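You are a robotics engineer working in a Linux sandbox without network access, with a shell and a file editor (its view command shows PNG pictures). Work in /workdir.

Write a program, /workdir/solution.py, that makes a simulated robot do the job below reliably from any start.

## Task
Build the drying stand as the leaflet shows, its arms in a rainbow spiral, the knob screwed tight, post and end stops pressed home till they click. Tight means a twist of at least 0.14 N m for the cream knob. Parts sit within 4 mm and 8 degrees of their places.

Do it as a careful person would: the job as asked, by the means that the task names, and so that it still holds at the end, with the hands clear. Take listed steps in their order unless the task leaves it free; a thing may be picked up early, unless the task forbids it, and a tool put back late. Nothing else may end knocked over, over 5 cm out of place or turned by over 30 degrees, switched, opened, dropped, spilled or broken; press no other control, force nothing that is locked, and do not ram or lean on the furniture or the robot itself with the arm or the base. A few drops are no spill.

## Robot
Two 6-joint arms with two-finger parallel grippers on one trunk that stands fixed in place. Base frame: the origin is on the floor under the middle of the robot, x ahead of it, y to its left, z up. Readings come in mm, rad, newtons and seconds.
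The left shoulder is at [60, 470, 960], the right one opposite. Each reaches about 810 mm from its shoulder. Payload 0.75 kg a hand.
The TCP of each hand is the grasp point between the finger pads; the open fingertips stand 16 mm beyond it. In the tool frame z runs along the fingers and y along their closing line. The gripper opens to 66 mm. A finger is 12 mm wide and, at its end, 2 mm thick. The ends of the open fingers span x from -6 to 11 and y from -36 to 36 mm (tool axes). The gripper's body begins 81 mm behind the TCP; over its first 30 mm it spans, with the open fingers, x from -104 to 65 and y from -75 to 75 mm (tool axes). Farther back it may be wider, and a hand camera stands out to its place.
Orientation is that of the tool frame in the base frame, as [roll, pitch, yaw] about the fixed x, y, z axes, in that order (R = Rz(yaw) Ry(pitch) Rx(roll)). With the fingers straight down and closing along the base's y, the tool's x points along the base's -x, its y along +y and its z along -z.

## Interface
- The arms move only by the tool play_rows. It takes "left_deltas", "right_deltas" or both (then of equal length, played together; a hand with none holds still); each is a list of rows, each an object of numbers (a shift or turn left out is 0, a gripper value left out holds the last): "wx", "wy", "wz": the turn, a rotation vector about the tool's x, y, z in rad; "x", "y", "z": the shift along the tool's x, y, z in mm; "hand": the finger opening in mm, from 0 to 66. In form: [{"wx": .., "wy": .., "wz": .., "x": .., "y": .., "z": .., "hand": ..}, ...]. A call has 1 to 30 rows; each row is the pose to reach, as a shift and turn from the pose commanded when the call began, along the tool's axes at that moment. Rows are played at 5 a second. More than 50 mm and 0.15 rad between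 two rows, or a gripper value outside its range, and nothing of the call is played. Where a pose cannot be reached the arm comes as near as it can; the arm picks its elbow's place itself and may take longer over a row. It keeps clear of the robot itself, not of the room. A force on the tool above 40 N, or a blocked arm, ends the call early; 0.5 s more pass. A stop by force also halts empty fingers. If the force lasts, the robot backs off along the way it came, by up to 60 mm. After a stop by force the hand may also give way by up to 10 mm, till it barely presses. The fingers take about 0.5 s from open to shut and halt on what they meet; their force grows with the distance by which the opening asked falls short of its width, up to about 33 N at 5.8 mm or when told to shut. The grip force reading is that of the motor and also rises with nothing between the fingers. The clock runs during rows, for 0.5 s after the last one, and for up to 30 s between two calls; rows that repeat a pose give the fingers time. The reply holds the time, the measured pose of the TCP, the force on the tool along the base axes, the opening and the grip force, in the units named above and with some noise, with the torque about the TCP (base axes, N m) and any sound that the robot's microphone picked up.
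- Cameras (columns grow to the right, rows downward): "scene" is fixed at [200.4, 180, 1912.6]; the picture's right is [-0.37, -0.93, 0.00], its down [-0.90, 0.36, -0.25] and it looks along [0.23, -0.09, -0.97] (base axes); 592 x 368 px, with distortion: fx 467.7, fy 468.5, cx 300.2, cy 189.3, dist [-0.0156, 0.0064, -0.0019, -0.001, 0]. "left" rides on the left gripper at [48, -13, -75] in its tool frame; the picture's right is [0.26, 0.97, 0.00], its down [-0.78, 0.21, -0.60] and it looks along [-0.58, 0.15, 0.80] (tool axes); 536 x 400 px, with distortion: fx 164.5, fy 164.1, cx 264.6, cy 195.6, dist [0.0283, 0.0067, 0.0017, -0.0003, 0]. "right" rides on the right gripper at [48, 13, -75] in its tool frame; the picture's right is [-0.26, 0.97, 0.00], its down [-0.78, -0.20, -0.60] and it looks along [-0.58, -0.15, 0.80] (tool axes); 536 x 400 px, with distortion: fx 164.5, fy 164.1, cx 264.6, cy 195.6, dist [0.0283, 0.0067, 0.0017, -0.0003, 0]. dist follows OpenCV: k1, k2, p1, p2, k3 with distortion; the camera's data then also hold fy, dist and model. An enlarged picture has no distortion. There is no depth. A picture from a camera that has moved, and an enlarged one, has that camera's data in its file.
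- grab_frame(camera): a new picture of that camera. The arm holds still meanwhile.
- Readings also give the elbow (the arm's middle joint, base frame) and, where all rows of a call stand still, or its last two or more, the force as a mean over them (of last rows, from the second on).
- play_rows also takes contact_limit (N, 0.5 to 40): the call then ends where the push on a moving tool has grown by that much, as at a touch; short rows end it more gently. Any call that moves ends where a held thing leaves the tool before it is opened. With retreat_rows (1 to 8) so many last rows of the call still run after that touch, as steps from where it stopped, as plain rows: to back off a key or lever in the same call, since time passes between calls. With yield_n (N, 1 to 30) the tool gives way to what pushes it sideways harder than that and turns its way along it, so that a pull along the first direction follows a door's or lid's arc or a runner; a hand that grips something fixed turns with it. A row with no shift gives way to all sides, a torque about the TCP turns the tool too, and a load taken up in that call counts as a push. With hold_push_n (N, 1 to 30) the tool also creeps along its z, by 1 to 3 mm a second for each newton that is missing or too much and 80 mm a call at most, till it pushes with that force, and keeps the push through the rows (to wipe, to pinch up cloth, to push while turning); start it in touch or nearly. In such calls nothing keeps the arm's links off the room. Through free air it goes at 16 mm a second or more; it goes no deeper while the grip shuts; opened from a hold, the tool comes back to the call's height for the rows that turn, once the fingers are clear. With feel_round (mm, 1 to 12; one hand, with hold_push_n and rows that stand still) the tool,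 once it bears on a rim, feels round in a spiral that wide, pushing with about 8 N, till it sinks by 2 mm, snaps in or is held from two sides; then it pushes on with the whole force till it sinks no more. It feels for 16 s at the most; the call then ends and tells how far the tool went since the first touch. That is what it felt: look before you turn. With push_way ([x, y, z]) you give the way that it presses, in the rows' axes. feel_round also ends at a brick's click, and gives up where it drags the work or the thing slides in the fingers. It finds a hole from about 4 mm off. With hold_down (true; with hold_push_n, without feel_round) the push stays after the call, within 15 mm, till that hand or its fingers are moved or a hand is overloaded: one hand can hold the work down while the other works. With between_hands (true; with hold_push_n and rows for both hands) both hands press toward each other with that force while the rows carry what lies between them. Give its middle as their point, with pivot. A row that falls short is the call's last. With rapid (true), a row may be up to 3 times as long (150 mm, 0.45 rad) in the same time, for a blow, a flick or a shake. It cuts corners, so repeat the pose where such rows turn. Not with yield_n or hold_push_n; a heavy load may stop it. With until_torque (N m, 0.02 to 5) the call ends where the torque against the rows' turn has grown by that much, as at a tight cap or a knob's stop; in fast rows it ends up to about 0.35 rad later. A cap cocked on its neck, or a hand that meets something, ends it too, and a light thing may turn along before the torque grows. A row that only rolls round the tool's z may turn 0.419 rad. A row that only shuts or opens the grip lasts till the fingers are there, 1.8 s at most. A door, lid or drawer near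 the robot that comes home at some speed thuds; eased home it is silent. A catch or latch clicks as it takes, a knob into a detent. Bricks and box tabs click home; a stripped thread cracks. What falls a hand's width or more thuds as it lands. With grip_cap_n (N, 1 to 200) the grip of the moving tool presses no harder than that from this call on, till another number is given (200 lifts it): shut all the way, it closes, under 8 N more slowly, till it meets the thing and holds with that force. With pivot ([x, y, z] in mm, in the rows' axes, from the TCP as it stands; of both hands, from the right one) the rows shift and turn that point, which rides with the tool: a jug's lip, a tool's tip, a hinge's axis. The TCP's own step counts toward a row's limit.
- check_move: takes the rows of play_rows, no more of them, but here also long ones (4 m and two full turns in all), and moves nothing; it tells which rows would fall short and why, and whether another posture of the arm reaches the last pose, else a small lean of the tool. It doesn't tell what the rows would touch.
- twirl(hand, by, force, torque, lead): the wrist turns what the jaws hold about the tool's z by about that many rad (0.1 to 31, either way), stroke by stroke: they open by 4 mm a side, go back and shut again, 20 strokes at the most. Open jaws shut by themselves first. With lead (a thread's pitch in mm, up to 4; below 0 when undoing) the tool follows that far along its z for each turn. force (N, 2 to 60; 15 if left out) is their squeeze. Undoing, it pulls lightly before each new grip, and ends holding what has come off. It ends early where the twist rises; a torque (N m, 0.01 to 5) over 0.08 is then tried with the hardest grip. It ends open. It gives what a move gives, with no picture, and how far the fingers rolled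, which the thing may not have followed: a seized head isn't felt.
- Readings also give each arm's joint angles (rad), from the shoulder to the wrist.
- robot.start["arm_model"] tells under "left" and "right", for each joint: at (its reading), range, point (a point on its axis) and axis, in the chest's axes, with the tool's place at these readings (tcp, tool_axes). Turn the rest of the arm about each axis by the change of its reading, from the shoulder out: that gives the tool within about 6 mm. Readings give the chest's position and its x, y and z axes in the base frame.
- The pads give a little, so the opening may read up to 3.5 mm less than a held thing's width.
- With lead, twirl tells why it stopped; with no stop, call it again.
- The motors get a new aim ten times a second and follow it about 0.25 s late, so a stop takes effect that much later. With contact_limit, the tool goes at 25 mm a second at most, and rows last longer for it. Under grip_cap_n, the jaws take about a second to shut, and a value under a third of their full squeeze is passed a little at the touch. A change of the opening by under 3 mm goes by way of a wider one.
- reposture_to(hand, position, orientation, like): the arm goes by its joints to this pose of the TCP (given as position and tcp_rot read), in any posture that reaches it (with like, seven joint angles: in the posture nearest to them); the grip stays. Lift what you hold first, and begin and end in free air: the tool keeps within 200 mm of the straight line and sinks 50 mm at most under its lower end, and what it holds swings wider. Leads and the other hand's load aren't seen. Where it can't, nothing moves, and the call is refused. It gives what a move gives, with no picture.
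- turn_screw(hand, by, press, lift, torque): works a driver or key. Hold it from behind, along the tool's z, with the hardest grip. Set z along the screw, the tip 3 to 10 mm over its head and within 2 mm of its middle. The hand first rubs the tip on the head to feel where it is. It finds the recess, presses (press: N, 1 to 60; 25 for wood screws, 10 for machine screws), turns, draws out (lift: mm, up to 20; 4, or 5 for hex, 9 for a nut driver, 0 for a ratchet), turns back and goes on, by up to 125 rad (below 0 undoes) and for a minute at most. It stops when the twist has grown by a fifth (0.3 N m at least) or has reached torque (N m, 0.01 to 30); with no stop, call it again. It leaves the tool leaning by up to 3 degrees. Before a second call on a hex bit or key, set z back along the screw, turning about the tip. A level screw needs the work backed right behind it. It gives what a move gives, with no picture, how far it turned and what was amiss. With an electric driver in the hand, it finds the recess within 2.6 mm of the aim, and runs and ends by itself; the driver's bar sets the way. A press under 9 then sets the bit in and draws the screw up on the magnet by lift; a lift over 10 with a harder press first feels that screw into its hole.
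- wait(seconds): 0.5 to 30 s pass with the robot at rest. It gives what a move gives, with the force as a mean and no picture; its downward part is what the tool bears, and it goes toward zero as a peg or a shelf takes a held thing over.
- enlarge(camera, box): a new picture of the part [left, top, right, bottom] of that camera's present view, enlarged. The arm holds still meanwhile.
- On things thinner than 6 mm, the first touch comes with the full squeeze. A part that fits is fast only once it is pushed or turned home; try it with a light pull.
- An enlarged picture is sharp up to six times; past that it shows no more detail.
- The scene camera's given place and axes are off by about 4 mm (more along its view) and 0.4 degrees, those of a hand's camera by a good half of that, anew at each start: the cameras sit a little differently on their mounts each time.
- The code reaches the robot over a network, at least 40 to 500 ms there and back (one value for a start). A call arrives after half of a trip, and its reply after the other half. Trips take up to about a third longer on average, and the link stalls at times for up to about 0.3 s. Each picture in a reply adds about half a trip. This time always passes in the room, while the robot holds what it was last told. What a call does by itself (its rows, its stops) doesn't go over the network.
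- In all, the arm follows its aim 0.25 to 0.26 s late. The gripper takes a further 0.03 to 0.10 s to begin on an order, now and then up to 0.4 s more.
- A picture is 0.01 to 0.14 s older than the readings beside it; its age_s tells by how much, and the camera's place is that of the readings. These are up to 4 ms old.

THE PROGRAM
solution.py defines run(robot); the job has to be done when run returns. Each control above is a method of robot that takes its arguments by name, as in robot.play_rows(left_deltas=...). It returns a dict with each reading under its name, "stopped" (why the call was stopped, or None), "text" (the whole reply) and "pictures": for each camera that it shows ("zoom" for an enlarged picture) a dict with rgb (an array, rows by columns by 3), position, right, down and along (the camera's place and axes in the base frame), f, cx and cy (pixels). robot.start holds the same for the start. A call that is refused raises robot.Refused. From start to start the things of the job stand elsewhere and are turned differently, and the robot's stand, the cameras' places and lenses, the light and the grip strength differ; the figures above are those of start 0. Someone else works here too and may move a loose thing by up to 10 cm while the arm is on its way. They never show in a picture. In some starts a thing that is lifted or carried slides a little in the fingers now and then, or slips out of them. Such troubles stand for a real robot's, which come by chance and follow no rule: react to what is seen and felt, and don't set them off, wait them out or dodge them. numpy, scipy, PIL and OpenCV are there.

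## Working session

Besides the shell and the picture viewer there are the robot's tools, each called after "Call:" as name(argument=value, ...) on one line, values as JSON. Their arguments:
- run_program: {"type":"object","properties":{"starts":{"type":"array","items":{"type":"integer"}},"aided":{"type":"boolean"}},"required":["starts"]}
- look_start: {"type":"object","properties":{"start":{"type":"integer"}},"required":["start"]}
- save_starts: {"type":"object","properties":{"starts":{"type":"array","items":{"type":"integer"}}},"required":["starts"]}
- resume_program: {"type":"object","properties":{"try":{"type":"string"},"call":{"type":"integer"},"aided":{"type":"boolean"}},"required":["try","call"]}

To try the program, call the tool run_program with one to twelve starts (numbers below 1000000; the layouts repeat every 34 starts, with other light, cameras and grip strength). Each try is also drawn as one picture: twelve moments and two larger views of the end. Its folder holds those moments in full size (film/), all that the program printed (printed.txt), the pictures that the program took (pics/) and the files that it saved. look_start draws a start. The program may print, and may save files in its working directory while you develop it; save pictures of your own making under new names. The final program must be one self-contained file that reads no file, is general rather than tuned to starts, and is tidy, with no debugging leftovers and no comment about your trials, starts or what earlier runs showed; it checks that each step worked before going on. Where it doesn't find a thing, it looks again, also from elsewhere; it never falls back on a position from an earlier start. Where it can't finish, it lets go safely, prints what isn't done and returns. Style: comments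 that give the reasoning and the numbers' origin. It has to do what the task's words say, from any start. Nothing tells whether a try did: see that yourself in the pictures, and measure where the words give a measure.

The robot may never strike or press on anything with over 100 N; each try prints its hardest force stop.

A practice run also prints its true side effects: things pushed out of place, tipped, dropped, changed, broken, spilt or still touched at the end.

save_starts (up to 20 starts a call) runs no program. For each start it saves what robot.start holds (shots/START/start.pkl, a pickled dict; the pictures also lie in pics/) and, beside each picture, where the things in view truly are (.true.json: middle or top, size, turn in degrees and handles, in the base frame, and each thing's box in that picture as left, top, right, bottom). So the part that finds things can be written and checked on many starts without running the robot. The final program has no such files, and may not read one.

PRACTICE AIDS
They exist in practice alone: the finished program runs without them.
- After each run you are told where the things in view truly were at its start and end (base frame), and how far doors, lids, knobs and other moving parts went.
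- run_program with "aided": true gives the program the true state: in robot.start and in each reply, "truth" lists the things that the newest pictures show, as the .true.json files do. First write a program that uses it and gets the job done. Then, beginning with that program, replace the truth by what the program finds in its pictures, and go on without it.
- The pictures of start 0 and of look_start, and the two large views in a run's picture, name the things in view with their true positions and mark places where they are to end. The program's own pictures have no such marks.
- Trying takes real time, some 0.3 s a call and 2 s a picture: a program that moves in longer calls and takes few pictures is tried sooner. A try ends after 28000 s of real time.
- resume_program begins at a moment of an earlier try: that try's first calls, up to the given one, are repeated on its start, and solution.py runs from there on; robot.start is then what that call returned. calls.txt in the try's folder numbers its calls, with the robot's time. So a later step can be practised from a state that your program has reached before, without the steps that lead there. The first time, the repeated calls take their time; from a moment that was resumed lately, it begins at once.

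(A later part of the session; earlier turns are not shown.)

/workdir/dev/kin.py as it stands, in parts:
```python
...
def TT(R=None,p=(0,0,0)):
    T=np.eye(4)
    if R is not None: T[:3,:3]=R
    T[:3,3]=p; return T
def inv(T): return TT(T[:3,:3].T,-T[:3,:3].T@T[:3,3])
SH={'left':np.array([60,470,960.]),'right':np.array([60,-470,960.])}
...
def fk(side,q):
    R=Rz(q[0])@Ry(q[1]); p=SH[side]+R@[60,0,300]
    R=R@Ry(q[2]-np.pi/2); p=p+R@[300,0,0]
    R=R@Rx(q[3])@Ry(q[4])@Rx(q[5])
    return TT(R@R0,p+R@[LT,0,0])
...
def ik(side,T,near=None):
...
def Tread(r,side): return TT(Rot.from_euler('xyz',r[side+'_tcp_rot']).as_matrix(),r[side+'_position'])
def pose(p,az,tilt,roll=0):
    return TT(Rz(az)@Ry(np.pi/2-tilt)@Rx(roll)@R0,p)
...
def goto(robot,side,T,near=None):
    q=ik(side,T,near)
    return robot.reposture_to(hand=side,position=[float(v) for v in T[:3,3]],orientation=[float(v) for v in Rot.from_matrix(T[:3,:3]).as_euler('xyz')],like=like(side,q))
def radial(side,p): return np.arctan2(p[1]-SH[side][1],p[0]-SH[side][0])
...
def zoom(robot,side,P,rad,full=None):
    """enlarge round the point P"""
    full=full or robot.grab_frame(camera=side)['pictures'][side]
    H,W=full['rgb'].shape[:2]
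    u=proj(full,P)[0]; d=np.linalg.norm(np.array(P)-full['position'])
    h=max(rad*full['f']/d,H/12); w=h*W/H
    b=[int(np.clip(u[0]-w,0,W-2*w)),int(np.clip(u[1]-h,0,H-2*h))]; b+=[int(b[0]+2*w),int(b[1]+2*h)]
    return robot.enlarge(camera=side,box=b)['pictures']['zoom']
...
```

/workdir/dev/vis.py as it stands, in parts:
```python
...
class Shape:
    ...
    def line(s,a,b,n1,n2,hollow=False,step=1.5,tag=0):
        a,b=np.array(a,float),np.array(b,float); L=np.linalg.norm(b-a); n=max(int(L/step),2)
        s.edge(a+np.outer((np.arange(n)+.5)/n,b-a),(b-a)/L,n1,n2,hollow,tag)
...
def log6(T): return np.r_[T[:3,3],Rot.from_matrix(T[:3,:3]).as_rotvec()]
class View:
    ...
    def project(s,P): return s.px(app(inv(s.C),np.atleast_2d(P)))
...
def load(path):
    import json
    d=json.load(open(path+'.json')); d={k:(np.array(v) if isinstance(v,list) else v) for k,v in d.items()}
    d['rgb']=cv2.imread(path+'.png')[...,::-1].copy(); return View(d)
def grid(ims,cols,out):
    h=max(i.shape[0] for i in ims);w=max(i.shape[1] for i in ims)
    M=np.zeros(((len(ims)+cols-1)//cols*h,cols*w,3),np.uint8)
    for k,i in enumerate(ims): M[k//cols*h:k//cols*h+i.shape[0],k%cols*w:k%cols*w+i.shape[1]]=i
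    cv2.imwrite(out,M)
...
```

View /tmp/a.png

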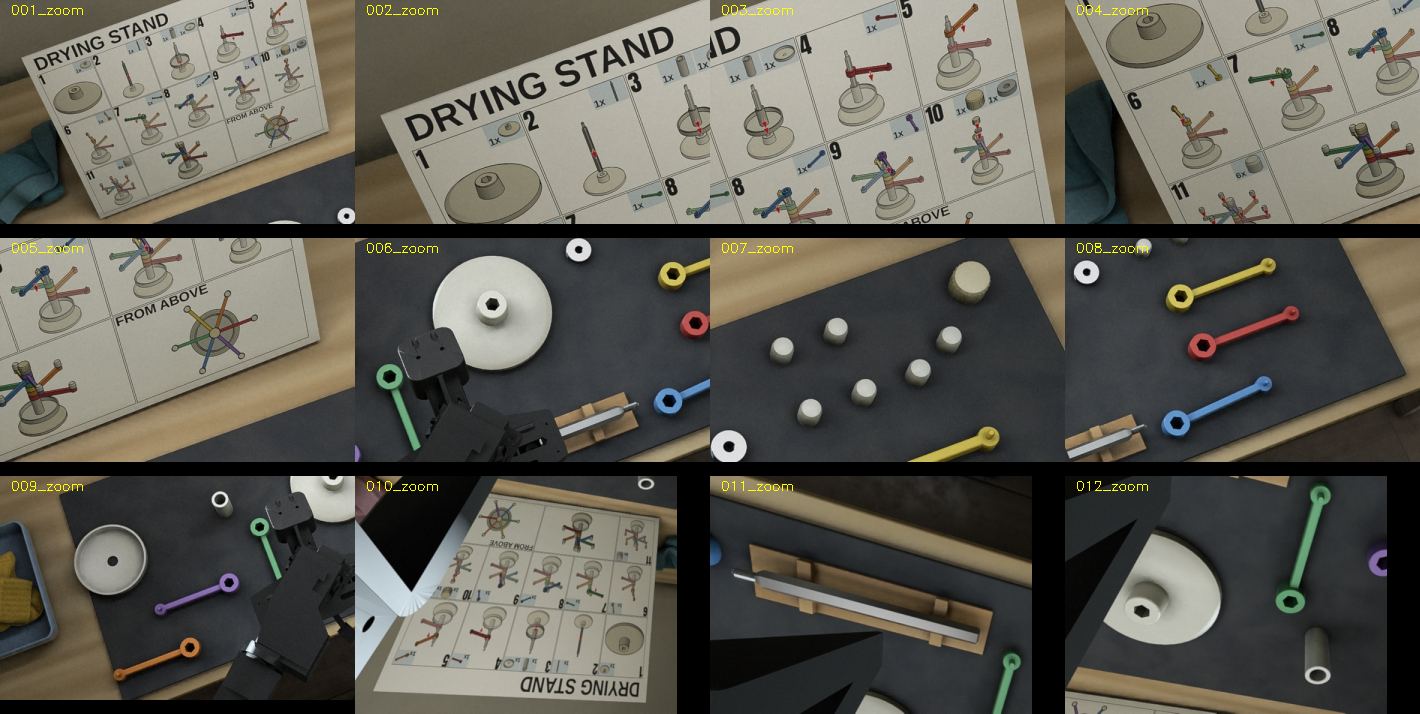

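View /workdir/runs/002_start0/pics/001_zoom.png

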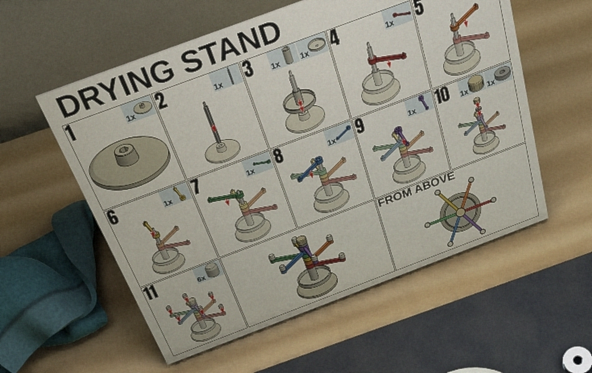

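```bash
cd /workdir/dev; cat > t11.py <<'E'
from vis import *
import pickle
ims=[]
for s in (0,1,2,3,5,8,11,14,17):
    v=load(f'../shots/{s}/pics/000_scene')
    X,Y=np.meshgrid(np.arange(1000,100,-3.),np.arange(900,-900,-3.),indexing='ij')
    u=v.project(np.c_[X.ravel(),Y.ravel(),np.full(X.size,736.)]).astype(np.float32).reshape(*X.shape,2)
    im=cv2.remap(v.rgb[...,::-1].copy(),u[...,0],u[...,1],cv2.INTER_CUBIC)
    im=np.clip(im*1.3,0,255).astype(np.uint8)
    P=lambda x,y:(int((900-y)/3),int((1000-x)/3))
    for x in range(200,1000,100): cv2.line(im,P(x,900),P(x,-900),(90,90,90),1); cv2.putText(im,str(x),P(x,900),0,.35,(0,255,255))
    for y in range(-800,900,200): cv2.line(im,P(100,y),P(1000,y),(90,90,90),1); cv2.putText(im,str(y),P(110,y),0,.35,(0,255,255))
    cv2.circle(im,P(60,-470),int(440/3),(0,0,255),1);cv2.circle(im,P(60,-470),int(600/3),(0,0,255),1);cv2.circle(im,P(60,470),int(600/3),(255,0,0),1)
    cv2.putText(im,str(s),(560,20),0,.6,(0,255,0),2)
    ims.append(im)
grid(ims,3,'/tmp/a.png')
E
python3 t11.py
```

```text
(no output)
```

View /tmp/a.png

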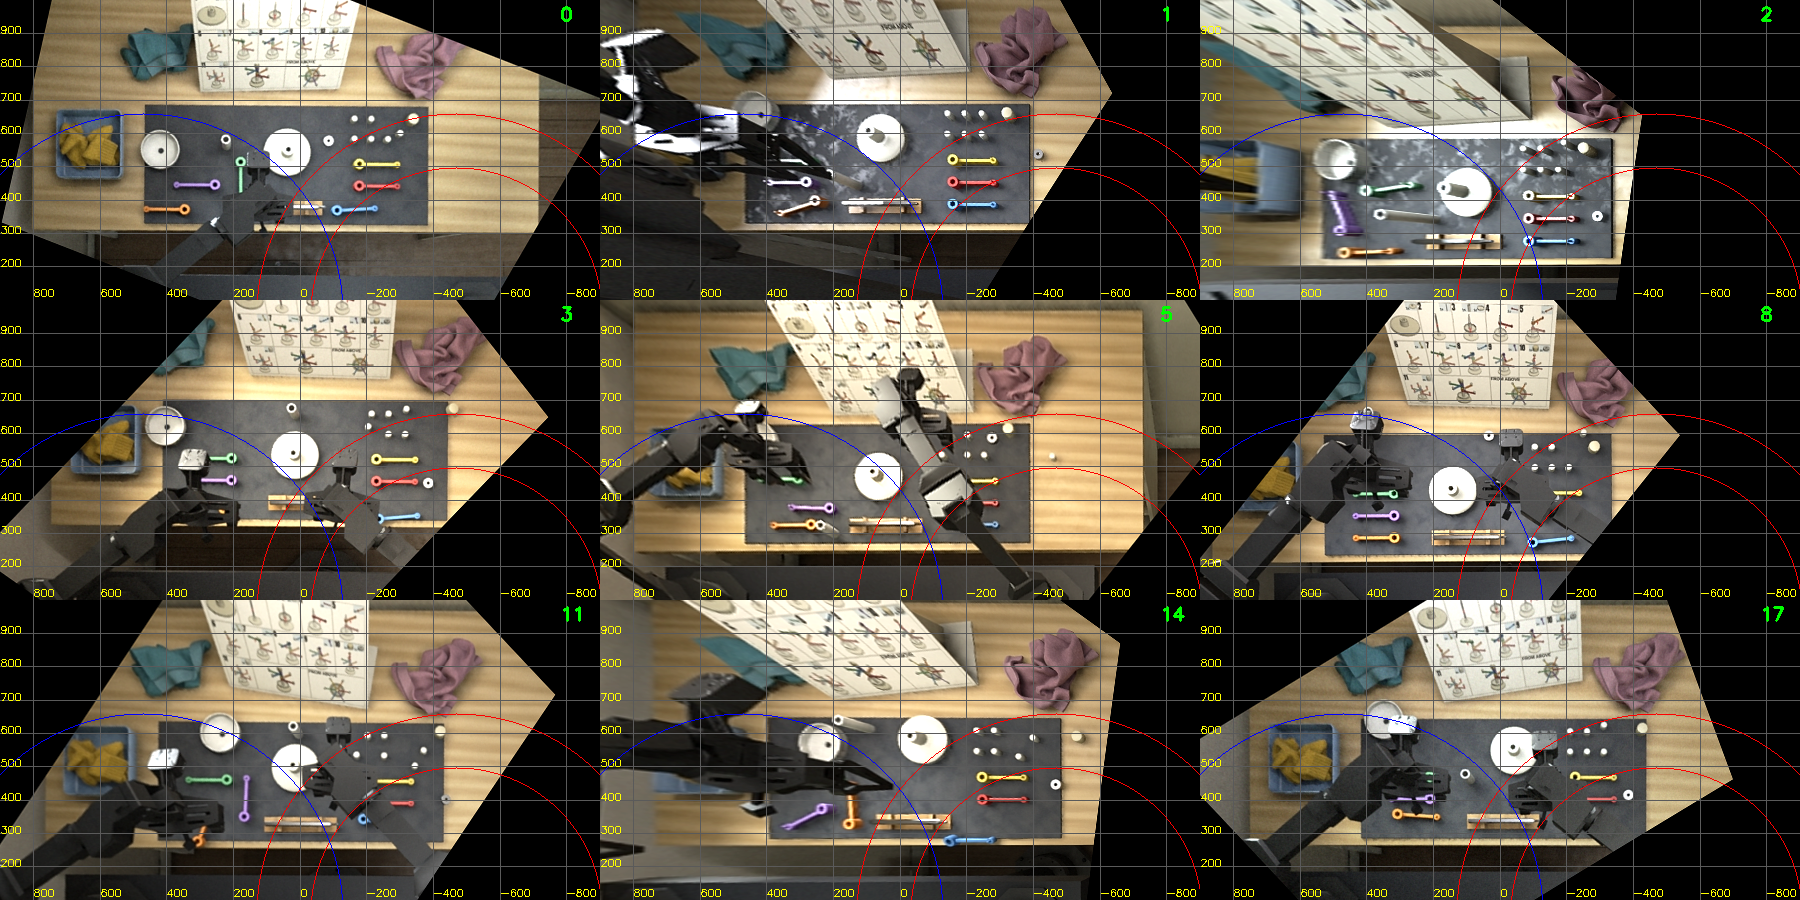

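```bash
cd /workdir/dev; cat ../runs/008_start1/solution.py; cat t10.py; python3 - <<'E'
import pickle,numpy as np
L=pickle.load(open('../runs/008_start1/log.pkl','rb'))
print(type(L),len(L))
q0,qc,n,r,r2=L[5]
print({k:v for k,v in r.items() if k not in('pictures',)})
E
cat ../runs/006_start0/pics/$(ls ../runs/006_start0/pics | grep json | sed -n 10p)
```

```text
import sys,os,pickle
sys.path.insert(0,'/workdir/dev')
from vis import *
np.set_printoptions(precision=3,suppress=True)
def row(Tc,T):
    d=log6(inv(Tc)@T); return dict(zip(('x','y','z','wx','wy','wz'),map(float,d)))
def run(robot):
    log=[]; rng=np.random.default_rng(0); qc={}
    for p,tilt,roll in [((400,300,980),0,0),((540,250,900),30,0),((330,480,860),10,1.5),((450,330,900),60,0)]:
        for side,sg in (('left',1),('right',-1)):
            P=np.array(p)*[1,sg,1]; T=pose(P,radial(side,P)+.3*roll,np.radians(tilt),roll); goto(robot,side,T); qc[side]=ik(side,T)
        for k in range(16):
            n=(1,4,2,8)[k%4]; kw={}; q0=dict(qc)
            for side in SH:
                dq=rng.choice([-1,1],6)*rng.uniform(.3,1,6)*[.03,.035,.035,.05,.03,.06]
                if k%2: dq=np.abs(dq)*np.sign(last[side])*rng.choice([.1,.5,-1],6)
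                kw[side+'_deltas']=[row(fk(side,qc[side]),fk(side,qc[side]+dq*(i+1)/n)) for i in range(n)]; qc[side]=qc[side]+dq
                globals().setdefault('last',{})[side]=dq
            r=robot.play_rows(**kw); r2=robot.wait(seconds=(.5,2)[k%5==0]); log.append((q0,dict(qc),n,r,r2))
    pickle.dump(log,open('log.pkl','wb'))
from vis import *
import pickle,glob
np.set_printoptions(precision=1,suppress=True,linewidth=170)
W,H=260,220; ims=[]
for f in sorted(glob.glob('../runs/00[89]_start*/log.pkl')+glob.glob('../runs/010_start*/log.pkl')):
  log=pickle.load(open(f,'rb'))
  for side in SH:
    E=[];TAU=[];MV=[];CR=[];G=[]; prev=None
    for i,(q0,qc,n,r,r2) in enumerate(log):
        q=ik(side,Tread(r,side),qc[side]); q2=ik(side,Tread(r2,side),qc[side])
        J=jac(side,q2,Tread(r2,side)[:3,3]); tau=J.T@np.r_[np.array(r2[side+'_mean force'])/1000,r2[side+'_moment']]
        E.append(qc[side]-q2);TAU.append(tau);MV.append(q2-prev if i%16 else 0*q);CR.append(q2-q);prev=q2
    E,TAU,MV,CR=map(np.array,(E,TAU,MV,CR))
    k=[np.polyfit((E[:,j].reshape(4,16)-E[:,j].reshape(4,16).mean(1)[:,None]).ravel(),(TAU[:,j].reshape(4,16)-TAU[:,j].reshape(4,16).mean(1)[:,None]).ravel(),1)[0] for j in range(6)]
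    print(f[8:18],side,'kp',np.array(k),'creep',np.abs(CR).mean(0)*1000)
    for j in range(6):
        im=np.full((H,W,3),255,np.uint8); cv2.line(im,(0,H//2),(W,H//2),(200,200,200))
        for y in (-.02,-.01,.01,.02): cv2.line(im,(0,int(H/2-y*3300)),(W,int(H/2-y*3300)),(235,235,235))
        for i in range(len(E)):
            c=(0,0,255) if MV[i,j]>.002 else (255,0,0) if MV[i,j]<-.002 else (150,150,150)
            cv2.circle(im,(4+i*4,int(H/2-E[i,j]*3300)),2 if abs(MV[i,j])<.008 else 3,c,-1)
        cv2.rectangle(im,(0,0),(W,H),(0,0,0)); ims.append(im)
grid(ims,6,'/tmp/a.png')
<class 'list'> 64
{'stopped': None, 'text': "clock: 20.2\nleft_position: [374.1, 314.8, 944.4]\nleft_tcp_rot: [3.126, -0.138, 2.747]\nleft_force: [5.1, -2.0, 0.4]\nleft_moment: [0.02, 0.01, -0.02]\nleft_opening: 66.0\nleft_gripper_force: 0.0\nleft_joint angles: [0.463, 0.131, 0.0, 1.806, -0.007, 1.344, 0.068]\nleft_elbow: [148.0, 425.9, 1249.9]\nright_position: [377.3, -276.5, 960.4]\nright_tcp_rot: [3.0, -0.103, -2.718]\nright_force: [1.1, 0.6, 0.5]\nright_moment: [-0.03, 0.03, 0.04]\nright_opening: 66.0\nright_gripper_force: 0.0\nright_joint angles: [0.469, 0.148, 0.0, 1.73, 0.148, 1.363, 0.014]\nright_elbow: [152.0, -423.1, 1248.0]\nleft joints allow a turn about the tool's z of: [2.967, -2.967]\nright joints allow a turn about the tool's z of: [2.967, -2.967]\nchest position: [0.0, -0.1, 960.0]\nchest axes: [[1.0, 0.0, 0.0], [0.0, 1.0, 0.0], [0.0, 0.0, 1.0]]", 'clock': 20.2, 'left_position': [374.1, 314.8, 944.4], 'left_tcp_rot': [3.126, -0.138, 2.747], 'left_force': [5.1, -2.0, 0.4], 'left_moment': [0.02, 0.01, -0.02], 'left_opening': 66.0, 'left_gripper_force': 0.0, 'left_joint angles': [0.463, 0.131, 0.0, 1.806, -0.007, 1.344, 0.068], 'left_elbow': [148.0, 425.9, 1249.9], 'right_position':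 [377.3, -276.5, 960.4], 'right_tcp_rot': [3.0, -0.103, -2.718], 'right_force': [1.1, 0.6, 0.5], 'right_moment': [-0.03, 0.03, 0.04], 'right_opening': 66.0, 'right_gripper_force': 0.0, 'right_joint angles': [0.469, 0.148, 0.0, 1.73, 0.148, 1.363, 0.014], 'right_elbow': [152.0, -423.1, 1248.0], "left joints allow a turn about the tool's z of": [2.967, -2.967], "right joints allow a turn about the tool's z of": [2.967, -2.967], 'chest position': [0.0, -0.1, 960.0], 'chest axes': [[1.0, 0.0, 0.0], [0.0, 1.0, 0.0], [0.0, 0.0, 1.0]], 'truth': [{'name': 'cream stand foot', 'centre': [578.0, 44.0, 756.0], 'size': [140.0, 140.0, 40.0], 'yaw': 28.0, 'tilt': 0, 'foot_top_z': [736.0, 776.0]}, {'name': 'white drip dish', 'centre': [654.0, 415.0, 745.0], 'size': [114.0, 114.0, 18.0], 'yaw': 119.0, 'tilt': 0, 'foot_top_z': [736.0, 754.0]}, {'name': 'white sleeve', 'centre': [442.0, 125.0, 766.0], 'size': [26.0, 26.0, 60.0], 'yaw': -139.0, 'tilt': 0, 'foot_top_z': [736.0, 796.0]}, {'name': 'red stand arm', 'centre': [445.0, -230.0, 747.0], 'size': [138.0, 32.0, 22.0], 'yaw': -90.0, 'tilt': 0, 'foot_top_z': [736.0, 758.0]}, {'name': 'orange stand arm', 'centre': [373.0, 282.0, 747.0], 'size': [138.0, 32.0, 22.0], 'yaw': 108.0, 'tilt': 0, 'foot_top_z': [736.0, 758.0]}, {'name': 'yellow stand arm', 'centre': [510.0, -230.0, 747.0], 'size': [138.0, 32.0, 22.0], 'yaw': -90.0, 'tilt': 0, 'foot_top_z': [736.0, 758.0]}, {'name': 'green stand arm', 'centre': [510.0, 310.0, 747.0], 'size': [138.0, 32.0, 22.0], 'yaw': 90.0, 'tilt': 0, 'foot_top_z': [736.0, 758.0]}, {'name': 'blue stand arm', 'centre': [380.0, -230.0, 747.0], 'size': [138.0, 32.0, 22.0], 'yaw': -90.0, 'tilt': 0, 'foot_top_z': [736.0, 758.0]}, {'name': 'purple stand arm', 'centre': [445.0, 310.0, 747.0], 'size': [138.0, 32.0, 22.0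], 'yaw': 90.0, 'tilt': 0, 'foot_top_z': [736.0, 758.0]}, {'name': 'steel collar', 'centre': [536.0, -417.0, 734.0], 'size': [30.0, 30.0, 9.0], 'yaw': 162.0, 'tilt': 0, 'foot_top_z': [730.0, 739.0]}, {'name': 'steel post', 'centre': [380.0, 33.0, 755.0], 'size': [14.0, 16.0, 214.0], 'yaw': 177.0, 'tilt': 90, 'foot_top_z': [748.0, 762.0]}, {'name': 'white end stop', 'centre': [585.0, -160.0, 746.0], 'size': [19.0, 19.0, 20.0], 'yaw': -90.0, 'tilt': 0, 'foot_top_z': [736.0, 756.0]}, {'name': 'white end stop', 'centre': [585.0, -210.0, 746.0], 'size': [19.0, 19.0, 20.0], 'yaw': -90.0, 'tilt': 0, 'foot_top_z': [736.0, 756.0]}, {'name': 'white end stop', 'centre': [585.0, -260.0, 746.0], 'size': [19.0, 19.0, 20.0], 'yaw': -90.0, 'tilt': 0, 'foot_top_z': [736.0, 756.0]}, {'name': 'white end stop', 'centre': [645.0, -160.0, 746.0], 'size': [19.0, 19.0, 20.0], 'yaw': -90.0, 'tilt': 0, 'foot_top_z': [736.0, 756.0]}, {'name': 'white end stop', 'centre': [645.0, -210.0, 746.0], 'size': [19.0, 19.0, 20.0], 'yaw': -90.0, 'tilt': 0, 'foot_top_z': [736.0, 756.0]}]}
{"position": [200.4, 180.0, 1912.6], "right": [-0.3673, -0.9301, 0.0], "down": [-0.9014, 0.3559, -0.2467], "along": [0.2295, -0.0906, -0.9691], "f": 2821.5, "cx": 61.4, "cy": 522.4, "age_s": 0.089}
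```

```bash
cd /workdir; cat > solution.py <<'E'
import sys,os,pickle
sys.path.insert(0,'/workdir/dev')
from vis import *
np.set_printoptions(precision=3,suppress=True)
def row(Tc,T):
    d=log6(inv(Tc)@T); return dict(zip(('x','y','z','wx','wy','wz'),map(float,d)))
def run(robot):
    log=[]; qc={}
    for p,tilt,roll in [((480,500,950),0,0),((480,500,850),40,0)]:
        for side,sg in (('left',1),('right',-1)):
            P=np.array(p)*[1,sg,1]; T=pose(P,radial(side,P)+.3*roll,np.radians(tilt),roll); r=goto(robot,side,T); qc[side]=ik(side,T)
        log.append((dict(qc),r))
        for k,s in enumerate([1]*14+[0]*6+[-1]*18+[0]*4+[1]*18+[0]*3):
            kw={}
            for side in SH:
                dq=s*np.array([1,1.5,1,1,.7,1.])*.001
                kw[side+'_deltas']=[row(fk(side,qc[side]),fk(side,qc[side]+dq))]; qc[side]=qc[side]+dq
            r=robot.play_rows(**kw) if s else robot.wait(seconds=1.); log.append((dict(qc),r))
    pickle.dump(log,open('log.pkl','wb'))
E
cat > dev/t12.py <<'E'
from vis import *
import pickle,glob,sys
W,H=400,230; ims=[]
log=pickle.load(open(sys.argv[1],'rb'))
for side in SH:
  for L in (log[:64],log[64:]):
    Q=np.array([ik(side,Tread(r,side),qc[side]) for qc,r in L]); C=np.array([qc[side] for qc,r in L])
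    for j in range(6):
        im=np.full((H,W,3),255,np.uint8); m=(C[:,j].mean()+Q[:,j].mean())/2
        for y in np.arange(-30,31,5): cv2.line(im,(0,int(H/2-y*5)),(W,int(H/2-y*5)),(225,225,225))
        for A,c in ((C,(255,0,0)),(Q,(0,0,255))):
            for i in range(len(A)): cv2.circle(im,(6+i*6,int(H/2-(A[i,j]-m)*5000)),2,c,-1)
        cv2.rectangle(im,(0,0),(W,H),(0,0,0)); ims.append(cv2.resize(im,None,fx=.7,fy=1,interpolation=cv2.INTER_AREA))
grid(ims,6,'/tmp/a.png')
E
```

```text
(no output)
```

Call:
run_program(starts=[0], aided=true)

```text
start 0: the program ran to its end; ended at 134 s after 130 calls; force stops 0; side effects: none; picture: runs/009_start0/film.png
truly, at the start (base frame, mm): cream stand foot middle [545.0, 40.0, 756.0], turned -90.0 degrees; white drip dish middle [549.0, 419.0, 745.0], turned 91.0 degrees; white sleeve middle [566.0, 222.0, 766.0], turned -96.0 degrees; red stand arm middle [445.0, -230.0, 747.0], turned -90.0 degrees; orange stand arm middle [371.0, 400.0, 747.0], turned 90.0 degrees; yellow stand arm middle [510.0, -230.0, 747.0], turned -90.0 degrees; green stand arm middle [458.0, 178.0, 747.0], turned -179.0 degrees; blue stand arm middle [374.0, -164.0, 747.0], turned -86.0 degrees; purple stand arm middle [445.0, 310.0, 747.0], turned 90.0 degrees; steel collar middle [581.0, -85.0, 740.0], turned -52.0 degrees; steel post middle [380.0, 33.0, 755.0], turned 176.0 degrees; white end stop middle [585.0, -160.0, 746.0], turned -90.0 degrees; white end stop middle [585.0, -210.0, 746.0], turned -90.0 degrees; white end stop middle [585.0, -260.0, 746.0], turned -90.0 degrees; white end stop middle [645.0, -160.0, 746.0], turned -90.0 degrees; white end stop middle [645.0, -210.0, 746.0], turned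 -90.0 degrees
truly, at the end (base frame, mm): cream stand foot middle [545.0, 40.0, 756.0], turned -90.0 degrees; white drip dish middle [549.0, 419.0, 745.0], turned 91.0 degrees; white sleeve middle [566.0, 222.0, 766.0], turned -96.0 degrees; red stand arm middle [445.0, -230.0, 747.0], turned -90.0 degrees; orange stand arm middle [371.0, 400.0, 747.0], turned 90.0 degrees; yellow stand arm middle [510.0, -230.0, 747.0], turned -90.0 degrees; green stand arm middle [458.0, 178.0, 747.0], turned -179.0 degrees; blue stand arm middle [374.0, -164.0, 747.0], turned -86.0 degrees; purple stand arm middle [445.0, 310.0, 747.0], turned 90.0 degrees; steel collar middle [581.0, -85.0, 740.0], turned -52.0 degrees; steel post middle [380.0, 33.0, 755.0], turned 176.0 degrees; white end stop middle [585.0, -160.0, 746.0], turned -90.0 degrees; white end stop middle [585.0, -210.0, 746.0], turned -90.0 degrees; white end stop middle [585.0, -260.0, 746.0], turned -90.0 degrees; white end stop middle [645.0, -160.0, 746.0], turned -90.0 degrees; white end stop middle [645.0, -210.0, 746.0], turned -90.0 degrees
```

```bash
cd /workdir/dev; python3 t12.py ../runs/009_start0/log.pkl
```

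```text
(no output)
```

View /tmp/a.png

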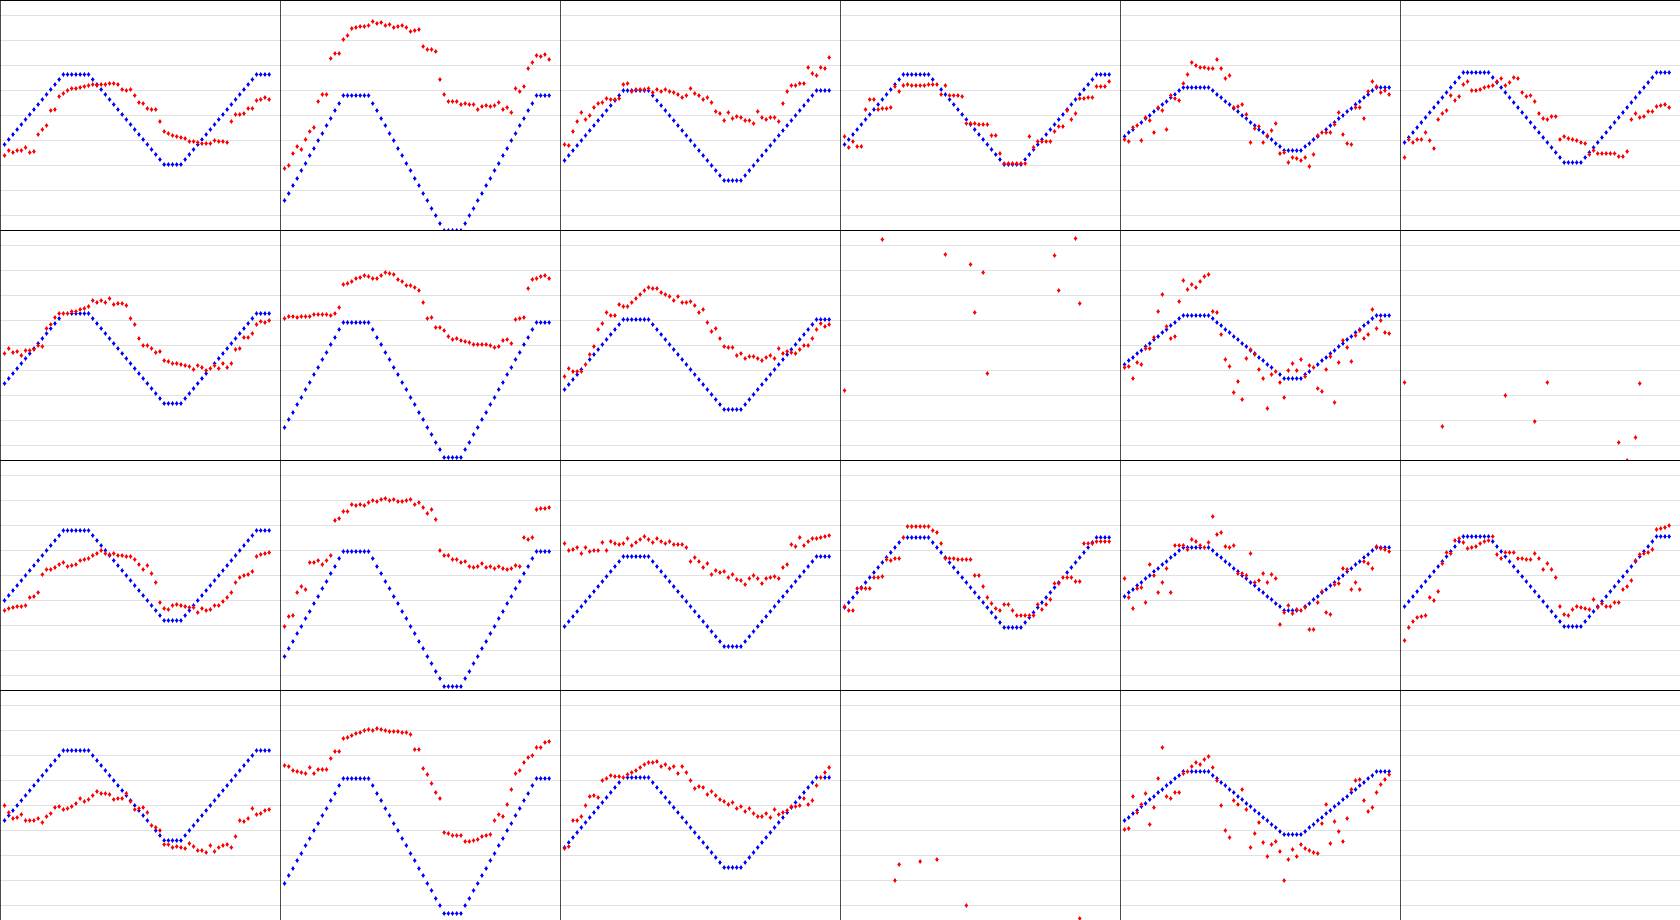

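```bash
cd /workdir; cat > solution.py <<'E'
import sys,os,pickle
sys.path.insert(0,'/workdir/dev')
from vis import *
np.set_printoptions(precision=3,suppress=True)
def run(robot):
    log=[]
    for s in ('left','right'): print(s,[j['range'] for j in robot.start['arm_model'][s]['joints']] if 'joints' in robot.start['arm_model'][s] else robot.start['arm_model'][s])
    sc=robot.start['pictures']['scene']; P=np.array([520,-330,960.])
    ray=P-sc['position']; ray/=np.linalg.norm(ray)
    z=np.array([.8,.6,0]); z-=ray*(ray@z); z/=np.linalg.norm(z)
    for op in (66,0):
      robot.play_rows(right_deltas=[{'hand':op}])
      for roll in (0,90,45):
        x=Rot.from_rotvec(z*np.radians(roll)).apply(ray); T=TT(np.c_[x,np.cross(z,x),z],P)
        r=goto(robot,'right',T); pic=zoom(robot,'scene',P-z*90,150,sc); log.append((r,pic,T))
    pics=[]
    goto(robot,'right',pose([480,-560,830],0,0))
    for op in (66,40,19,8,0):
        r=robot.play_rows(right_deltas=[{'hand':op}]*3); pics.append((r,robot.grab_frame(camera='right')['pictures']['right'],robot.enlarge(camera='right',box=[165,90,365,240])['pictures']['zoom']))
    goto(robot,'right',pose([400,-400,1000],0,0))
    for p,az,t in (((380,0,850),1.0,.5),((340,10,830),.4,.7)):
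        goto(robot,'right',pose(p,az,t)); pics.append((r,robot.grab_frame(camera='right')['pictures']['right'],zoom(robot,'right',np.array([380,33,750]),110)))
    pickle.dump((log,pics),open('log.pkl','wb'))
E
```

```text
(no output)
```

Call:
run_program(starts=[0], aided=true)

```text
start 0: the program ran to its end; ended at 40 s after 39 calls; force stops 0; side effects: none; picture: runs/010_start0/film.png
truly, at the start (base frame, mm): cream stand foot middle [545.0, 40.0, 756.0], turned -90.0 degrees; white drip dish middle [549.0, 419.0, 745.0], turned 91.0 degrees; white sleeve middle [566.0, 222.0, 766.0], turned -96.0 degrees; red stand arm middle [445.0, -230.0, 747.0], turned -90.0 degrees; orange stand arm middle [371.0, 400.0, 747.0], turned 90.0 degrees; yellow stand arm middle [510.0, -230.0, 747.0], turned -90.0 degrees; green stand arm middle [458.0, 178.0, 747.0], turned -179.0 degrees; blue stand arm middle [374.0, -164.0, 747.0], turned -86.0 degrees; purple stand arm middle [445.0, 310.0, 747.0], turned 90.0 degrees; steel collar middle [581.0, -85.0, 740.0], turned -52.0 degrees; steel post middle [380.0, 33.0, 755.0], turned 176.0 degrees; white end stop middle [585.0, -160.0, 746.0], turned -90.0 degrees; white end stop middle [585.0, -210.0, 746.0], turned -90.0 degrees; white end stop middle [585.0, -260.0, 746.0], turned -90.0 degrees; white end stop middle [645.0, -160.0, 746.0], turned -90.0 degrees; white end stop middle [645.0, -210.0, 746.0], turned -90.0 degrees
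truly, at the end (base frame, mm): cream stand foot middle [545.0, 40.0, 756.0], turned -90.0 degrees; white drip dish middle [549.0, 419.0, 745.0], turned 91.0 degrees; white sleeve middle [566.0, 222.0, 766.0], turned -96.0 degrees; red stand arm middle [445.0, -230.0, 747.0], turned -90.0 degrees; orange stand arm middle [371.0, 400.0, 747.0], turned 90.0 degrees; yellow stand arm middle [510.0, -230.0, 747.0], turned -90.0 degrees; green stand arm middle [458.0, 178.0, 747.0], turned -179.0 degrees; blue stand arm middle [374.0, -164.0, 747.0], turned -86.0 degrees; purple stand arm middle [445.0, 310.0, 747.0], turned 90.0 degrees; steel collar middle [581.0, -85.0, 740.0], turned -52.0 degrees; steel post middle [380.0, 33.0, 755.0], turned 176.0 degrees; white end stop middle [585.0, -160.0, 746.0], turned -90.0 degrees; white end stop middle [585.0, -210.0, 746.0], turned -90.0 degrees; white end stop middle [585.0, -260.0, 746.0], turned -90.0 degrees; white end stop middle [645.0, -160.0, 746.0], turned -90.0 degrees; white end stop middle [645.0, -210.0, 746.0], turned -90.0 degrees
left {'at': [0.89256, 0.23667, 0.0, 1.47585, 0.00035, 1.45089, 0.88785], 'range': [[-3.05433, 3.05433], [-1.81514, 1.22173], [0.0, 0.0], [0.03491, 3.10669], [-3.05433, 3.05433], [-1.8326, 2.19911], [-3.05433, 3.05433]], 'point': [[60.0, 470.0, -48.0], [60.0, 470.0, 0.0], [60.0, 470.0, 0.0], [140.5, 370.2, 277.7], [264.7, 216.0, 249.4], [326.8, 138.9, 235.3], [325.4, 140.7, 130.6]], 'axis': [[0.0, 0.0, -1.0], [0.7786, 0.6275, 0.0], [0.0, 0.0, 0.0], [0.7786, 0.6275, 0.0], [-0.6212, 0.7708, 0.1412], [0.7786, 0.6275, -0.0003], [0.0139, -0.0168, 0.9998]], 'slides': [False, False, False, False, False, False, False], 'tcp': [324.1, 142.3, 35.6], 'tool_axes': [[-0.9999, 0.0036, 0.0132], [0.0039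, 0.9999, 0.0168], [-0.0131, 0.0168, -0.9998]]}
right {'at': [-0.6627, 0.05236, 0.0, 1.75336, -0.00279, 1.36363, -0.65973], 'range': [[-3.05433, 3.05433], [-1.81514, 1.22173], [0.0, 0.0], [0.03491, 3.10669], [-3.05433, 3.05433], [-1.8326, 2.19911], [-3.05433, 3.05433]], 'point': [[60.0, -470.0, -48.1], [60.0, -470.0, 0.0], [60.0, -470.0, 0.0], [119.3, -516.2, 296.5], [272.6, -635.9, 249.9], [349.2, -695.8, 226.7], [346.8, -694.2, 121.9]], 'axis': [[0.0, 0.0, 1.0], [0.6153, 0.7883, 0.0], [0.0, 0.0, 0.0], [0.6153, 0.7883, 0.0], [0.7667, -0.5984, -0.2327], [0.6148, 0.7887, -0.0027], [-0.0235, 0.015, -0.9996]], 'slides': [False, False, False, False, False, False, False], 'tcp': [344.6, -692.8, 27.0], 'tool_axes': [[-0.9997, 0.0031, 0.0228], [0.0034, 0.9999, 0.0149], [-0.0227, 0.015, -0.9996]]}
```

```bash
cd /workdir/dev; cat > t13.py <<'E'
from vis import *
import pickle
log,pics=pickle.load(open('../runs/010_start0/log.pkl','rb'))
ims=[]
for r,pic,T in log:
    v=View(pic); T=Tread(r,'right'); ray=T[:3,3]-v.C[:3,3]; z=T[:3,2]; w=np.cross(z,ray); w/=np.linalg.norm(w)
    A,B=np.meshgrid(np.arange(-130,130,.5),np.arange(-220,40,.5))
    u=v.project(T[:3,3]+A.reshape(-1,1)*w+B.reshape(-1,1)*z).astype(np.float32).reshape(*A.shape,2)
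    im=cv2.remap(v.rgb[...,::-1].copy(),u[...,0],u[...,1],cv2.INTER_CUBIC); im=(255*np.clip(im/160.,0,1)**.6).astype(np.uint8)
    for a in range(-120,130,20): cv2.line(im,((a+130)*2,0),((a+130)*2,520),(0,160,0),1); cv2.putText(im,str(a),((a+130)*2-10,515),0,.35,(0,255,255))
    for b in range(-220,40,20): cv2.line(im,(0,(b+220)*2),(520,(b+220)*2),(0,160,0),1); cv2.putText(im,str(b),(0,(b+220)*2),0,.35,(0,255,255))
    cv2.putText(im,str(np.round(T[:3,:3].T@w,1)),(300,15),0,.5,(0,0,255),2)
    ims.append(im)
grid(ims,3,'/tmp/a.png')
g=lambda p:(255*(p['rgb'][...,::-1]/255.)**.7).astype(np.uint8)
grid([g(pics[0][1]),g(pics[2][1]),g(pics[2][2]),g(pics[4][2]),g(pics[5][2]),g(pics[6][2])],3,'/tmp/b.png')
E
python3 t13.py
```

```text
(no output)
```

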